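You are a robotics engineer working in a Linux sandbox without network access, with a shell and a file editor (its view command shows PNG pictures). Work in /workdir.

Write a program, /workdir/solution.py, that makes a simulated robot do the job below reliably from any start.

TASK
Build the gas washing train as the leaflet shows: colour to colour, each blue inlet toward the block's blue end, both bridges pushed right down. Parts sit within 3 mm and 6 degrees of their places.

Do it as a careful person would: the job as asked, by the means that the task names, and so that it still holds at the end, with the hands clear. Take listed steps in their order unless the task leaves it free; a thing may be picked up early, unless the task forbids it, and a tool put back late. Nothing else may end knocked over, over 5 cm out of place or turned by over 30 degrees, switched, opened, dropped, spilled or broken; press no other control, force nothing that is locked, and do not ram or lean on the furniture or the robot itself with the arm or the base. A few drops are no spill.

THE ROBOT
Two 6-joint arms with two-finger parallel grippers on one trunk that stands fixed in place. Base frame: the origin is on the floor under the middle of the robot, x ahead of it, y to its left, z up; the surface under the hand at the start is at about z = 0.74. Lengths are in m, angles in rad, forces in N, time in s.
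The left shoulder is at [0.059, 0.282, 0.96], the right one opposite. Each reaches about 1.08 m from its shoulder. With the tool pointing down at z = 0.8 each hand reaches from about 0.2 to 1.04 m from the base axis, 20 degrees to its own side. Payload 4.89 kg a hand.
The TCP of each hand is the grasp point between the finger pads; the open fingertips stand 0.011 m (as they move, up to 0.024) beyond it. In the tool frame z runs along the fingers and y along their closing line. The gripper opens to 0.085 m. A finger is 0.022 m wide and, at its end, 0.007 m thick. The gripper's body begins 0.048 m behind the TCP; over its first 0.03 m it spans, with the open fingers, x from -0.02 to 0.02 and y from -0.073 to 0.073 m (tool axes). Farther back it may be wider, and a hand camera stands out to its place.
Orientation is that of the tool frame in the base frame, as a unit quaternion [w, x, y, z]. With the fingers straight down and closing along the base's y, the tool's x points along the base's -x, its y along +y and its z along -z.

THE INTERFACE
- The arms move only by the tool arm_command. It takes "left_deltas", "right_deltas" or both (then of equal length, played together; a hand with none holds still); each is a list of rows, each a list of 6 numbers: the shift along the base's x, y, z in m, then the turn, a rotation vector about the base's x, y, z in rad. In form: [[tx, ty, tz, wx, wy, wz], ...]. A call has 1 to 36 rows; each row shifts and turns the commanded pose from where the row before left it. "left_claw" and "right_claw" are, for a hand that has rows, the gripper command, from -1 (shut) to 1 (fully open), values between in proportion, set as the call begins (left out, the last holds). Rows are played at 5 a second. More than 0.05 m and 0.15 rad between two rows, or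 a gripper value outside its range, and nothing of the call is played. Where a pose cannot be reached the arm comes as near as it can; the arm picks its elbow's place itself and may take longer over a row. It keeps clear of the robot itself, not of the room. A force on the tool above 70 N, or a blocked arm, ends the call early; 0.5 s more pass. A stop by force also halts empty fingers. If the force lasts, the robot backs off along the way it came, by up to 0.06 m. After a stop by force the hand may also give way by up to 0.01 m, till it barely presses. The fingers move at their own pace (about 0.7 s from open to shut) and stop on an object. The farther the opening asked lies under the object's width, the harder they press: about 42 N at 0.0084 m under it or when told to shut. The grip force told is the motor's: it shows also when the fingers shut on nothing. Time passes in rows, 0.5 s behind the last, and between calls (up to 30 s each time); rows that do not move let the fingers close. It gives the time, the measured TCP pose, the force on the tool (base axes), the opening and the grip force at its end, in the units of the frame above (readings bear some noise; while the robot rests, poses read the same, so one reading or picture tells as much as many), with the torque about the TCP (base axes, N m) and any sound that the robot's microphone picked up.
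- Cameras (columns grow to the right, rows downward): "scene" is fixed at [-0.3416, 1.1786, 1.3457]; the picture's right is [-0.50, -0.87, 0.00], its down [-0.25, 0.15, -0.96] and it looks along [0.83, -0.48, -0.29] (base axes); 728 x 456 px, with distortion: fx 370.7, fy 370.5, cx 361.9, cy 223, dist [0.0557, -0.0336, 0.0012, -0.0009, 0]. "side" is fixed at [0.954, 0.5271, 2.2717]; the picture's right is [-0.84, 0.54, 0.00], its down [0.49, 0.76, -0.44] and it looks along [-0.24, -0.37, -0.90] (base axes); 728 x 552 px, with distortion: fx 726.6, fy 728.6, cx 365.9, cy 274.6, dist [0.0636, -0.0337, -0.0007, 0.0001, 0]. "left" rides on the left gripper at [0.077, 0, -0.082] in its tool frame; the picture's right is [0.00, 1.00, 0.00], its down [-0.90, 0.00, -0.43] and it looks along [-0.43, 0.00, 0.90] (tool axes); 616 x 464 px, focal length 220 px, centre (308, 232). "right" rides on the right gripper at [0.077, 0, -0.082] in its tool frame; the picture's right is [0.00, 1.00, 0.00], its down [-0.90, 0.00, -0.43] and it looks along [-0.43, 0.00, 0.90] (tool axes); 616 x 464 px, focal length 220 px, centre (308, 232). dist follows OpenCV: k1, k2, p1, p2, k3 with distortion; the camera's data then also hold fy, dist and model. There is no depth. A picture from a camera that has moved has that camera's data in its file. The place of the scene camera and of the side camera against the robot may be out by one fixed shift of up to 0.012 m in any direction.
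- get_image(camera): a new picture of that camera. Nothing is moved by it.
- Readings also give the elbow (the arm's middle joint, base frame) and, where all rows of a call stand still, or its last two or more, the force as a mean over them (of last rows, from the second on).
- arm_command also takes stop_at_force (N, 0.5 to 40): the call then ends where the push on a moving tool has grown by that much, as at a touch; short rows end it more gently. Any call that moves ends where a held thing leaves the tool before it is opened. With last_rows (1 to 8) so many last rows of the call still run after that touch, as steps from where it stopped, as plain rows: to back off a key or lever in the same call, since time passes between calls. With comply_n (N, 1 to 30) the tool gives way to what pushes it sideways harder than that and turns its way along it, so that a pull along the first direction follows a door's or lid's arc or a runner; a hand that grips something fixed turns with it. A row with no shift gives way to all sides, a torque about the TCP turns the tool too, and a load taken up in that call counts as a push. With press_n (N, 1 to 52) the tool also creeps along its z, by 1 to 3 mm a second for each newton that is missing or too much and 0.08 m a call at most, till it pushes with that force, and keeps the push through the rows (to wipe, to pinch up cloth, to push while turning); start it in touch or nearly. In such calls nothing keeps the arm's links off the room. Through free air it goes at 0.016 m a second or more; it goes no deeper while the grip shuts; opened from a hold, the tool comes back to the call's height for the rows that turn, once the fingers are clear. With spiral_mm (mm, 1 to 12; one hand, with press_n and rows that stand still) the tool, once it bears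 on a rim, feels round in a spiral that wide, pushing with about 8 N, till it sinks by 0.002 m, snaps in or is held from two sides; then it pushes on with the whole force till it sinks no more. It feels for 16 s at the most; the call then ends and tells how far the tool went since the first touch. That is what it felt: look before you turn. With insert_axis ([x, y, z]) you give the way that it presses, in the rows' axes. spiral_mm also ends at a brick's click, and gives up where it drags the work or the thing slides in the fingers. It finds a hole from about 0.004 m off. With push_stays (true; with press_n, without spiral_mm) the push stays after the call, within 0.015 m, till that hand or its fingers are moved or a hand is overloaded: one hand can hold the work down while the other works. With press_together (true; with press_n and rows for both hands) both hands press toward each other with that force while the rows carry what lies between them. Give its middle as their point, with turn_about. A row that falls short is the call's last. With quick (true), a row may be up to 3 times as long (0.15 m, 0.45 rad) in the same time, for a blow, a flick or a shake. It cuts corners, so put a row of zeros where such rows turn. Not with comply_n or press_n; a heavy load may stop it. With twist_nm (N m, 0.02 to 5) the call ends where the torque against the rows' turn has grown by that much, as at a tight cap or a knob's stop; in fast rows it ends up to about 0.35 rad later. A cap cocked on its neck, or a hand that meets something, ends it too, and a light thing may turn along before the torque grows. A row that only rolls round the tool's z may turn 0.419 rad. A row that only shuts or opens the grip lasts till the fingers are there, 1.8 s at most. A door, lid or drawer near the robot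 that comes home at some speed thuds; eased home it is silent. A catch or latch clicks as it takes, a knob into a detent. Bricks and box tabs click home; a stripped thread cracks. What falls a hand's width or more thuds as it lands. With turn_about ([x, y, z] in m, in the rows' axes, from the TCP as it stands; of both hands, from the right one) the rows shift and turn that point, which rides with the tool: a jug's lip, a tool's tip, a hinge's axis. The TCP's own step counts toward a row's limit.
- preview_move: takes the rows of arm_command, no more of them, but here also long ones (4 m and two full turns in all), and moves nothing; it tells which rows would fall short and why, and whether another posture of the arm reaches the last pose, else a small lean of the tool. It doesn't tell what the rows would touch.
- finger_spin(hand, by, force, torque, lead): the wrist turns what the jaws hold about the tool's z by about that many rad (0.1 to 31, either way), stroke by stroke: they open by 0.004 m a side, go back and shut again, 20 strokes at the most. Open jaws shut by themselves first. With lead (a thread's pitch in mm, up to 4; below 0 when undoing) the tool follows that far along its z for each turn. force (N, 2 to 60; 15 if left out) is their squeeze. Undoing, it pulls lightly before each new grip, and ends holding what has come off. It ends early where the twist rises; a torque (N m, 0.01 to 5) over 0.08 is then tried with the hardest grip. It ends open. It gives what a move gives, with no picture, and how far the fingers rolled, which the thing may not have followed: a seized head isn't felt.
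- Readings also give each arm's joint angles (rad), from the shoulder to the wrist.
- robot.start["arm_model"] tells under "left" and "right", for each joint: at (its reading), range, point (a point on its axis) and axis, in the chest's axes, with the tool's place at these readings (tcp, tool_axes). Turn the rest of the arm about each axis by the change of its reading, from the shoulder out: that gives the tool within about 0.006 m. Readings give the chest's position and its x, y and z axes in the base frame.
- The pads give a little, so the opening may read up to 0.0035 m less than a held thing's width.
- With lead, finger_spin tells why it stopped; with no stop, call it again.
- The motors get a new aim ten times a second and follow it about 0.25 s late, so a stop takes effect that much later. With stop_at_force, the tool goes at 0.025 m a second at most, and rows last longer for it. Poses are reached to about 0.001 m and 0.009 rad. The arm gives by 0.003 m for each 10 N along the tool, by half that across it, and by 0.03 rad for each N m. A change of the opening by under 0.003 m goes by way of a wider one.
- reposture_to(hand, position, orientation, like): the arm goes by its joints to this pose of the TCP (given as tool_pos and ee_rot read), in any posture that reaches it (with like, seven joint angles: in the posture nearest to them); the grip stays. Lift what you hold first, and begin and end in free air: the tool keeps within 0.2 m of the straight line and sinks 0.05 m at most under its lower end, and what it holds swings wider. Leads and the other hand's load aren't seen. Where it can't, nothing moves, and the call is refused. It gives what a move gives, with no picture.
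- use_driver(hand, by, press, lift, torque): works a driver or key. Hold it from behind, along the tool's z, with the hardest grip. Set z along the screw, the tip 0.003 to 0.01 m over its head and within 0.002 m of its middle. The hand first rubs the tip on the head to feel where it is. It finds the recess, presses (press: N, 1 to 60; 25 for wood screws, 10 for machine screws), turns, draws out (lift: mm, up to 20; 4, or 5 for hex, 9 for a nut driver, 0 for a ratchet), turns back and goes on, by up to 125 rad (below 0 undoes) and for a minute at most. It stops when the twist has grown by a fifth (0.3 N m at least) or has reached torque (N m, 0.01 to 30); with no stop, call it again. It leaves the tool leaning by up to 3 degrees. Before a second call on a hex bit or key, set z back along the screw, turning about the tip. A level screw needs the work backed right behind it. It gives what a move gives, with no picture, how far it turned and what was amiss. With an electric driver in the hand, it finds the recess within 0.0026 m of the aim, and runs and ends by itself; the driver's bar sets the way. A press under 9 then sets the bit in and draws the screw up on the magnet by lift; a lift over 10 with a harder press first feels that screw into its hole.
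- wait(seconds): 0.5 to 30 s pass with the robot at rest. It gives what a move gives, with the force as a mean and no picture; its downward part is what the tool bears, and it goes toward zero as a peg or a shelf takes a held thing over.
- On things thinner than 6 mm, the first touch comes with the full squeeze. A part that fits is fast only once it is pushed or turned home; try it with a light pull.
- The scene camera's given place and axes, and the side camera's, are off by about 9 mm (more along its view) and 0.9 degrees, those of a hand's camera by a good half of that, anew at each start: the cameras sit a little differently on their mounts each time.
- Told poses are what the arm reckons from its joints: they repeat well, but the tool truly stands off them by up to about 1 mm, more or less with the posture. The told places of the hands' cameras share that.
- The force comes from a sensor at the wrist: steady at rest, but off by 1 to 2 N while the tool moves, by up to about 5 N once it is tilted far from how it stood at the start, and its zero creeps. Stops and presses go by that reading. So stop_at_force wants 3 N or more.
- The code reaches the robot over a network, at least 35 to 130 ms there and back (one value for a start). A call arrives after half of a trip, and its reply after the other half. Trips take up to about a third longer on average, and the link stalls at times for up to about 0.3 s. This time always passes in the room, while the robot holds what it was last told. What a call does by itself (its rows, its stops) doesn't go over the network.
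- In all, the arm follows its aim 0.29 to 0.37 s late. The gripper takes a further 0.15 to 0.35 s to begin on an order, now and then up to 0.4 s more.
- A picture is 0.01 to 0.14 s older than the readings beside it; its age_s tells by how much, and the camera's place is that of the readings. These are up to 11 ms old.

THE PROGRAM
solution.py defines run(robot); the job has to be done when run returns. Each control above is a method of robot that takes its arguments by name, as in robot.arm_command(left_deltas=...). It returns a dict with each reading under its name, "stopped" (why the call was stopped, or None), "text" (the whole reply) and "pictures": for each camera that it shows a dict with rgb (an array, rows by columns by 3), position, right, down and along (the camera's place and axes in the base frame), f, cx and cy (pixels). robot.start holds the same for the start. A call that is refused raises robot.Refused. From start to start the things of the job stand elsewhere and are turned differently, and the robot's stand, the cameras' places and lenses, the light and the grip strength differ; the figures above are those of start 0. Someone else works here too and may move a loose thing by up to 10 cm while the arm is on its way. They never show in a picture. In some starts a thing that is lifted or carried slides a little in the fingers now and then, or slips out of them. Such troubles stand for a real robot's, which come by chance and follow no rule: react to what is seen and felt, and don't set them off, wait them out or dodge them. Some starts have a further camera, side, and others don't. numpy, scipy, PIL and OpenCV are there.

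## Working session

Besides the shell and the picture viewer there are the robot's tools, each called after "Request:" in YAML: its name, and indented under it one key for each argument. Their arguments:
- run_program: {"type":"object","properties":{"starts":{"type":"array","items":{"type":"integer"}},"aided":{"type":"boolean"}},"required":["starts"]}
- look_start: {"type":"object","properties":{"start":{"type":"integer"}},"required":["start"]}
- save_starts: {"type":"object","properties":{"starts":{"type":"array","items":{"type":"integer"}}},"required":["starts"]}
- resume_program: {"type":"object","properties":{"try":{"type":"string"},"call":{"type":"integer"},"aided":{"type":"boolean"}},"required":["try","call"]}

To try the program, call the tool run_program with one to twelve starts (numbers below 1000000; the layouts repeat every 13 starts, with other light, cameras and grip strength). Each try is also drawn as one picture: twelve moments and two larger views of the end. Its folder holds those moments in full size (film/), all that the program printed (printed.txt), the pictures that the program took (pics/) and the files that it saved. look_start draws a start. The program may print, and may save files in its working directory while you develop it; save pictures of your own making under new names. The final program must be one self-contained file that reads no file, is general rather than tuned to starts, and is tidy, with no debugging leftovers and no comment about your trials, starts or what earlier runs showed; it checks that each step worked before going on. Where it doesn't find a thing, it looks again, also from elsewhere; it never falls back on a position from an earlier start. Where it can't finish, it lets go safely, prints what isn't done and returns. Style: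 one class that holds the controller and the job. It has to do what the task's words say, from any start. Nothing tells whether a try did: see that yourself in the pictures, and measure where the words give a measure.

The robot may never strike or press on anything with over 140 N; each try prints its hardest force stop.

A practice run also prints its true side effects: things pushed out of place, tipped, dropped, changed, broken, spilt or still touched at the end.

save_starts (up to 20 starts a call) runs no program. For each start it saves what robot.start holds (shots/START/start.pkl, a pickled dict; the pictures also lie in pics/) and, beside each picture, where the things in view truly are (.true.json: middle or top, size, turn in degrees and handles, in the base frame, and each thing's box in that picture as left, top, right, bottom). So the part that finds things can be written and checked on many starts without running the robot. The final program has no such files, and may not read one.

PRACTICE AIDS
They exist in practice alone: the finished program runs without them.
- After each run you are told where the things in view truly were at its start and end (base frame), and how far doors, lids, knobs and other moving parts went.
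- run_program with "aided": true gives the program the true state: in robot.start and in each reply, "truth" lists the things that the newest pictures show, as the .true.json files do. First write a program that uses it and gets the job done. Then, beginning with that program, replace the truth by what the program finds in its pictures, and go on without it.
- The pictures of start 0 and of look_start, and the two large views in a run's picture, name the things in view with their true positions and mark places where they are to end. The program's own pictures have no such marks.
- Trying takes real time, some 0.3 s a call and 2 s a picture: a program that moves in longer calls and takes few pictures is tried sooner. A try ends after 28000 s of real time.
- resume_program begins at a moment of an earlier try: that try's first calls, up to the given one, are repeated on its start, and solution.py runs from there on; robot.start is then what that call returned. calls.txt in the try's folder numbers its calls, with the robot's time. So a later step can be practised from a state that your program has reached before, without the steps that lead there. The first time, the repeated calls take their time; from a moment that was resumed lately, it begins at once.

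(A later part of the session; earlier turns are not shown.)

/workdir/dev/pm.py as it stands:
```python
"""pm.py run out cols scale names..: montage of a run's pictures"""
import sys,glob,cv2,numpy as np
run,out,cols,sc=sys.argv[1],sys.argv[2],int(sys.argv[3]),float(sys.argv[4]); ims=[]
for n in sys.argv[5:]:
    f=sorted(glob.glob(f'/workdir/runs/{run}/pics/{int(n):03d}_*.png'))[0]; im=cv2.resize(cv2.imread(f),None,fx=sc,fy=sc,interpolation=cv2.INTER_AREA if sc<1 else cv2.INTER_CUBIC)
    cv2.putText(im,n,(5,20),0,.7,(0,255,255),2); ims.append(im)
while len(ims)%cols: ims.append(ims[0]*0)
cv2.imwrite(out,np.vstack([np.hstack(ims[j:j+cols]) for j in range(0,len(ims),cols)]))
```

```bash
cd /workdir; cat > /tmp/m.py <<'E'
import numpy as np
# block x y yaw | red, yellow, green bottles xy | heads xy yaw | bridges xy yaw   (copied from the true end states)
D={3003:((598,-120,-46),[(547,-67),(600,-122),(653,-175)],[(547,-66,-43),(600,-121,-46),(653,-175,-45)],[(575,-94,133),(626,-149,-46)]),
3004:((565,-203,-37),[(506,-159),(567,-204),(628,-251)],[(506,-159,-36),(566,-204,-37),(627,-251,-39)],[(537,-182,-36),(598,-227,-37)]),
3005:((651,-186,-39),[(593,-140),(653,-187),(713,-235)],[(593,-140,-38),(653,-187,-39),(712,-235,-37)],[(623,-164,-38),(683,-212,140)]),
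3006:((582,-170,155),[(650,-201),(580,-168),(511,-137)],[(650,-201,154),(581,-169,155),(512,-137,155)],[(615,-184,-24),(546,-153,-23)]),
3007:((641,-140,-46),[(590,-88),(643,-142),(696,-196)],[(590,-88,-47),(643,-142,-46),(696,-196,-45)],[(616,-115,136),(669,-169,-46)]),
3008:((338,-527,93),[(343,-600),(339,-524),(334,-449)],[(343,-601,92),(339,-524,92),(334,-449,94)],[(341,-562,-86),(337,-486,94)]),
3009:((390,-567,-93),[(395,-493),(390,-569),(387,-645)],[(395,-492,-93),(390,-568,-94),(386,-644,-93)],[(393,-530,-94),(388,-607,87)]),
3010:((419,-572,85),[(413,-646),(419,-571),(426,-494)],[(413,-647,84),(419,-572,84),(426,-495,85)],[(416,-609,87),(423,-533,85)]),
3011:((665,-213,-54),[(622,-154),(666,-214),(711,-276)],[(622,-154,-53),(666,-214,-55),(711,-275,-54)],[(645,-184,127),(689,-245,126)]),
3012:((646,-121,-90),[(648,-48),(647,-123),(647,-199)],[(648,-47,-90),(647,-122,-89),(647,-198,-91)],[(648,-85,-90),(648,-161,-90)]),
3013:((406,-533,-89),[(404,-459),(406,-534),(407,-611)],[(405,-458,-89),(406,-534,-89),(406,-610,-90)],[(405,-497,-89),(406,-573,91)]),
3014:((377,-555,-86),[(371,-481),(378,-557),(382,-634)],[(371,-481,-85),(378,-557,-85),(382,-633,-86)],[(375,-520,-85),(380,-596,-88)]),
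3015:((394,-500,-85),[(388,-427),(395,-502),(400,-578)],[(388,-426,-85),(395,-502,-86),(400,-577,-86)],[(392,-464,-85),(397,-540,-86)])}
for s,(b,bo,he,br) in D.items():
    u=np.array([np.cos(np.radians(b[2])),np.sin(np.radians(b[2]))]); off=lambda p,a:np.linalg.norm(np.array(p[:2])-b[:2]-a*u)
    print(s,'mm: bottles %.1f heads %.1f bridges %.1f'%(max(map(off,bo,(-74,2,78))),max(map(off,he,(-74,2,78))),max(map(off,br,(-36,40)))),
      '| deg: heads',max(abs((h[2]-b[2]+180)%360-180) for h in he),'bridges',max(abs((h[2]-b[2]+90)%180-90) for h in br))
E
python3 /tmp/m.py; cmp solution.py runs/031_start3015/solution.py && echo same
for r in 030_start3004 030_start3007 031_start3011; do echo == $r; ls runs/$r/pics/*.png | xargs -n1 basename | grep -v '^000' | sed 's/_right.png//;s/_left.png/l/' > /tmp/n; awk '$4=="get_image"{printf "%d\n", $2}' runs/$r/calls.txt | paste -d: /tmp/n - | tr '\n' ' '; echo; done
```

```text
3003 mm: bottles 1.4 heads 1.4 bridges 2.0 | deg: heads 3 bridges 1
3004 mm: bottles 1.3 heads 1.1 bridges 1.1 | deg: heads 2 bridges 1
3005 mm: bottles 1.4 heads 0.8 bridges 1.2 | deg: heads 2 bridges 1
3006 mm: bottles 1.2 heads 1.0 bridges 1.3 | deg: heads 1 bridges 2
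3007 mm: bottles 1.3 heads 1.3 bridges 0.9 | deg: heads 1 bridges 2
3008 mm: bottles 1.5 heads 1.5 bridges 1.5 | deg: heads 1 bridges 1
3009 mm: bottles 1.1 heads 1.6 bridges 1.5 | deg: heads 1 bridges 1
3010 mm: bottles 1.0 heads 2.0 bridges 1.1 | deg: heads 1 bridges 2
3011 mm: bottles 1.0 heads 1.1 bridges 1.2 | deg: heads 1 bridges 1
3012 mm: bottles 2.2 heads 2.0 bridges 2.0 | deg: heads 1 bridges 0
3013 mm: bottles 1.0 heads 1.7 bridges 0.7 | deg: heads 1 bridges 0
3014 mm: bottles 1.3 heads 0.9 bridges 1.1 | deg: heads 1 bridges 2
3015 mm: bottles 0.9 heads 1.1 bridges 1.1 | deg: heads 1 bridges 1
same
== 030_start3004
001:2 005:10 008:14 010:17 013:21 015:24 018:26 021:32 024:37 027:42 029:46 032:50 034:55 037:79 039:83 042:87 044:91 047:96 049:101 053:107 058:115 062:124 068:147 073:155 075:158 078:161 083:169 088:179 092:187 096:194 098:197 102:206 107:214 110:221 114:229 119:237 121:240 123:246 127:254 131:262 135:269 142:283 144:288 147:295 152:303 160:325 162:329 164:333 167:337 169:342 171:346 173:350 175:354 178:369 180:373 182:377 184:380 186:385 189:390 192:399 196:406 201:421 204:424 207:432 212:442 214:447 216:451 218:455 222:461 226:472 230:480 234:486 237:493 241:501 243:506 245:510 248:514 250:533 252:537 256:547 260:556 263:561 271:581 275:591 281:611 287:625 289:629 292:635 296:643 302:654 304:658 306:662 308:666 310:670 312:674 315:678 317:682 319:696 321:701 324:708 329:716 333:728 335:730 338:736 341:743 346:752 348:757 350:761 352:768 355:775 359:782 364:793 368:802 372:810 374:815 376:819 378:823 381:830 386:838 389:847 391:848 394:856 398:865 400:871 402:873 405:879 407:883 
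== 030_start3007
001:2 005:10 008:14 010:17 013:21 015:24 018:26 021:31 024:37 026:41 029:45 031:49 034:53 037:83 039:87 042:91 044:94 047:99 051:109 056:117 060:124 065:133 070:140 072:142 076:148 081:156 084:162 088:171 092:178 095:181 098:187 103:195 109:206 113:215 117:222 120:227 122:232 126:241 128:244 130:248 132:252 135:257 137:261 139:265 141:269 144:288 146:296 151:310 155:319 159:328 165:342 168:347 171:352 175:361 180:373 182:375 185:379 188:386 193:397 195:401 197:404 199:408 202:412 207:423 211:430 213:432 215:436 219:444 223:452 225:457 227:461 229:466 233:471 237:482 241:490 245:496 248:503 252:511 254:515 256:519 259:524 263:535 267:543 273:556 277:564 281:573 283:579 286:582 288:588 291:593 295:604 300:613 304:622 308:631 310:636 312:638 314:643 317:648 
== 031_start3011
001:2 005:11 008:15 010:18 013:21 015:25 018:27 021:32 024:37 026:42 029:46 031:50 034:54 037:87 041:95 046:103 050:111 052:112 056:121 061:128 063:130 067:137 072:145 075:151 079:159 083:167 086:170 089:174 094:182 097:189 101:197 106:205 108:208 110:213 114:223 119:231 124:244 126:245 129:249 132:255 136:264 139:269 141:272 143:277 147:285 151:296 156:309 158:312 161:318 165:325 169:335 171:340 174:343 176:350 179:361 184:369 187:380 194:394 196:400 200:409 204:417 210:430 213:434 215:438 217:442 219:447 221:451 223:455 226:458 228:478 231:486 234:494 238:502 244:517 246:518 249:524 252:532 257:540 259:545 262:553 267:561 270:564 275:571 277:576 279:579 281:584 284:592 288:600 293:611 295:612 297:614 301:620 303:622 305:623 309:632 314:640 316:644 318:646 320:653 322:655 324:661 328:671 330:675 333:680 337:690 341:699 343:700 345:701 350:710 354:719 356:723 358:726 360:732 363:741 
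```

```bash
cd /workdir; python3 dev/pm.py 030_start3004 v/a.png 4 0.62 147 152 160 189 275 281 287 292 296 302 321 324; python3 dev/pm.py 030_start3007 v/b1.png 4 0.62 122 126 128 144;  python3 dev/pm.py 031_start3011 v/b2.png 4 0.62 200 204 210 231; python3 -c "
import cv2,numpy as np
cv2.imwrite('v/b.png',np.vstack([cv2.imread('v/b1.png'),cv2.imread('v/b2.png')]))"
```

```text
(no output)
```

View /workdir/v/a.png

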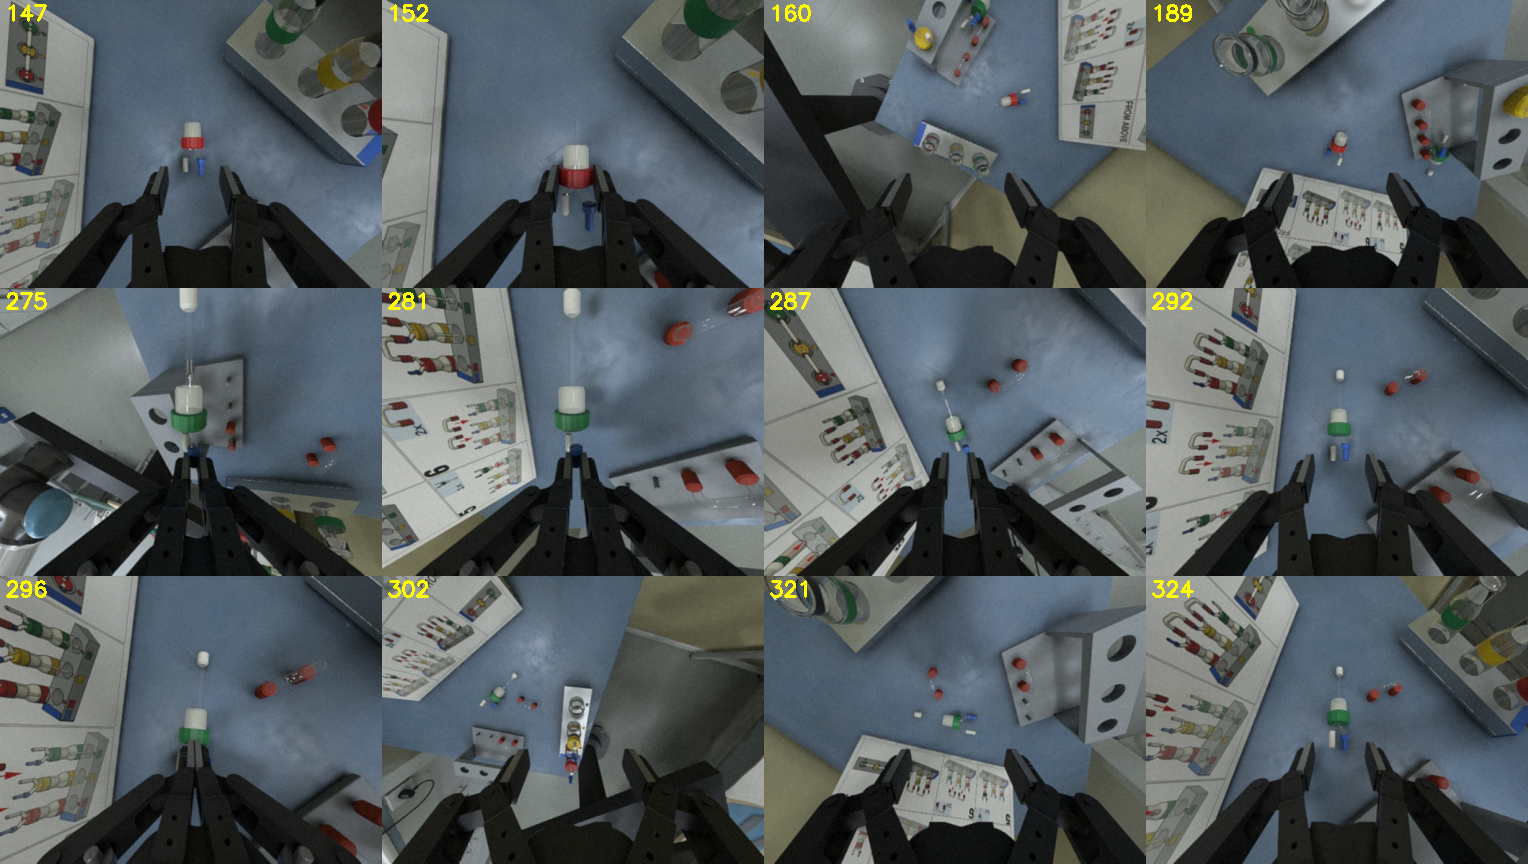

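View /workdir/v/b.png

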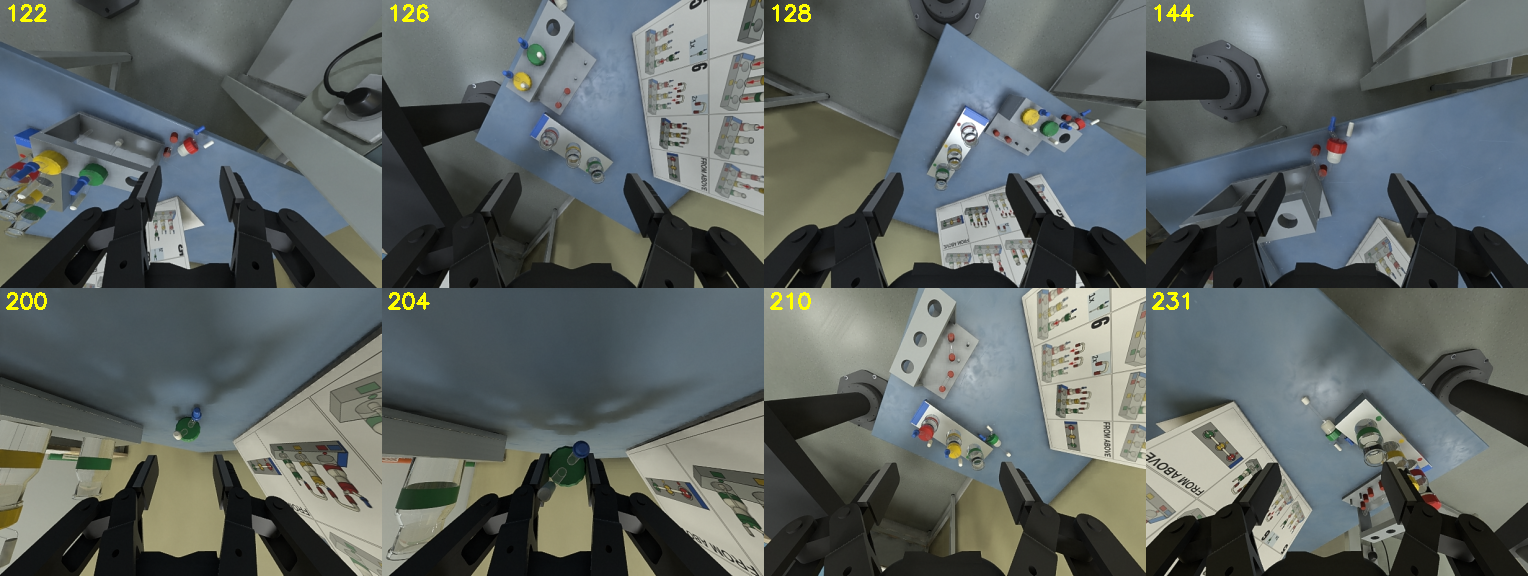

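```bash
cd /workdir; python3 - <<'E'
import glob,cv2,numpy as np
ims=[]
for d in sorted(glob.glob('runs/03[01]_start*')):
    f=sorted(glob.glob(d+'/pics/*.png'))[-1]; im=cv2.imread(f)[110:330,178:438]; im=cv2.resize(im,None,fx=1.25,fy=1.25,interpolation=cv2.INTER_CUBIC)
    cv2.putText(im,d[-4:],(5,20),0,.7,(0,255,255),2); ims.append(im)
while len(ims)%5: ims.append(ims[0]*0)
cv2.imwrite('v/a.png',np.vstack([np.hstack(ims[j:j+5]) for j in range(0,len(ims),5)]))
E
cmp solution.py dev/final_028.py.txt && echo final-in-place; grep -n '#' solution.py
```

```text
final-in-place
17:# Poses, shapes and edge fitting
330:# Arm kinematics
402:# Models of the things
519:# Searching pictures
731:# Gripper shape, clearance and grips
959:# The robot and the job
991:    # Readings and pictures
1031:    # Room to move
1174:    # Moves
1225:    # Looking
1478:    # Where the parts belong
1524:    # Planning
1694:    # Handling
```

View /workdir/v/a.png

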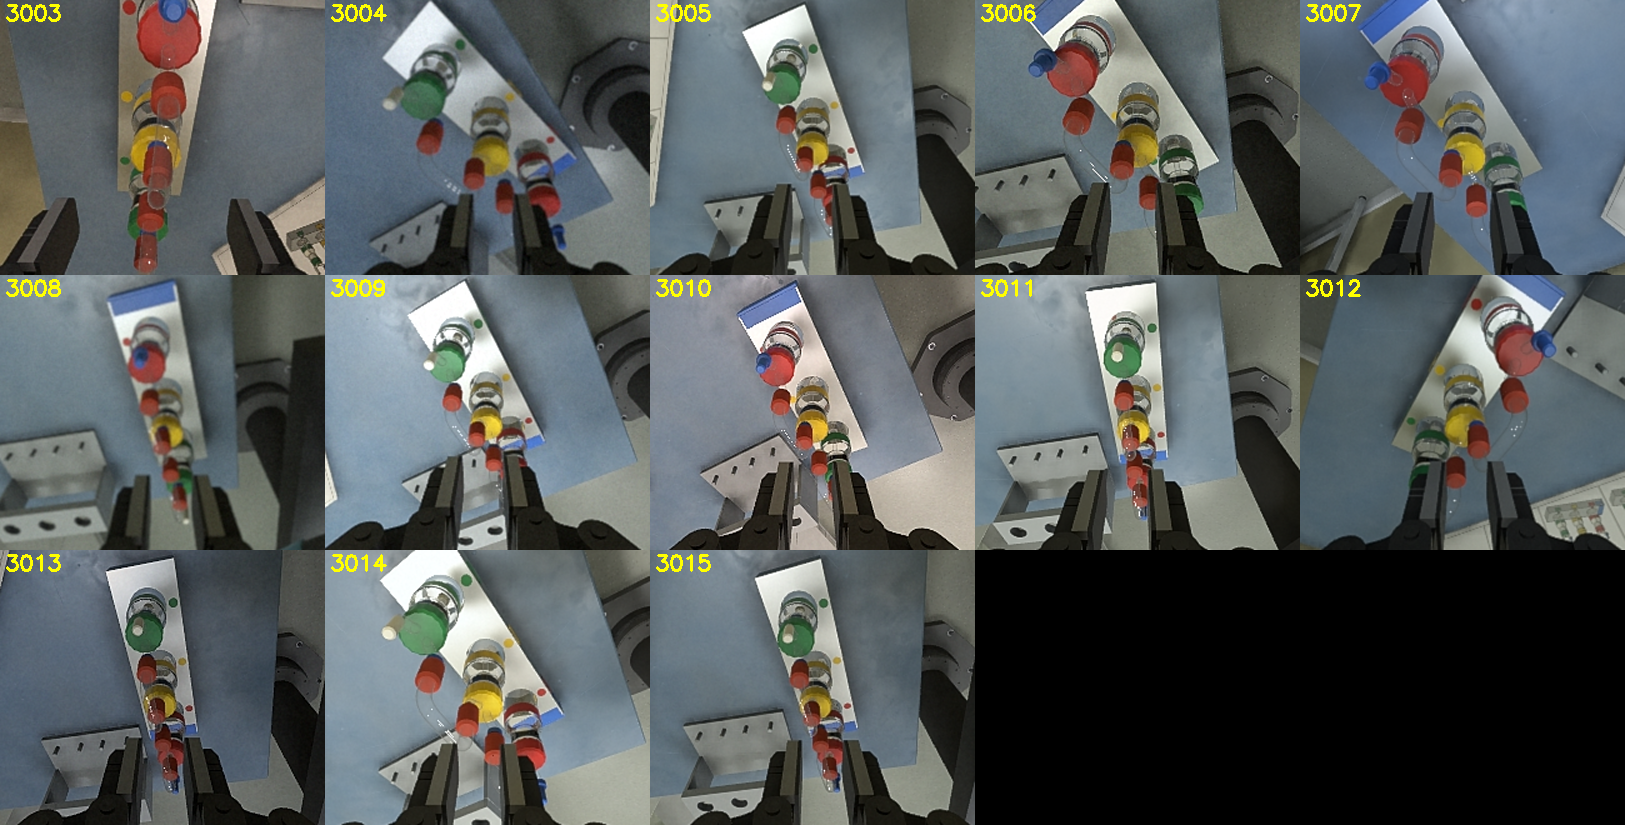

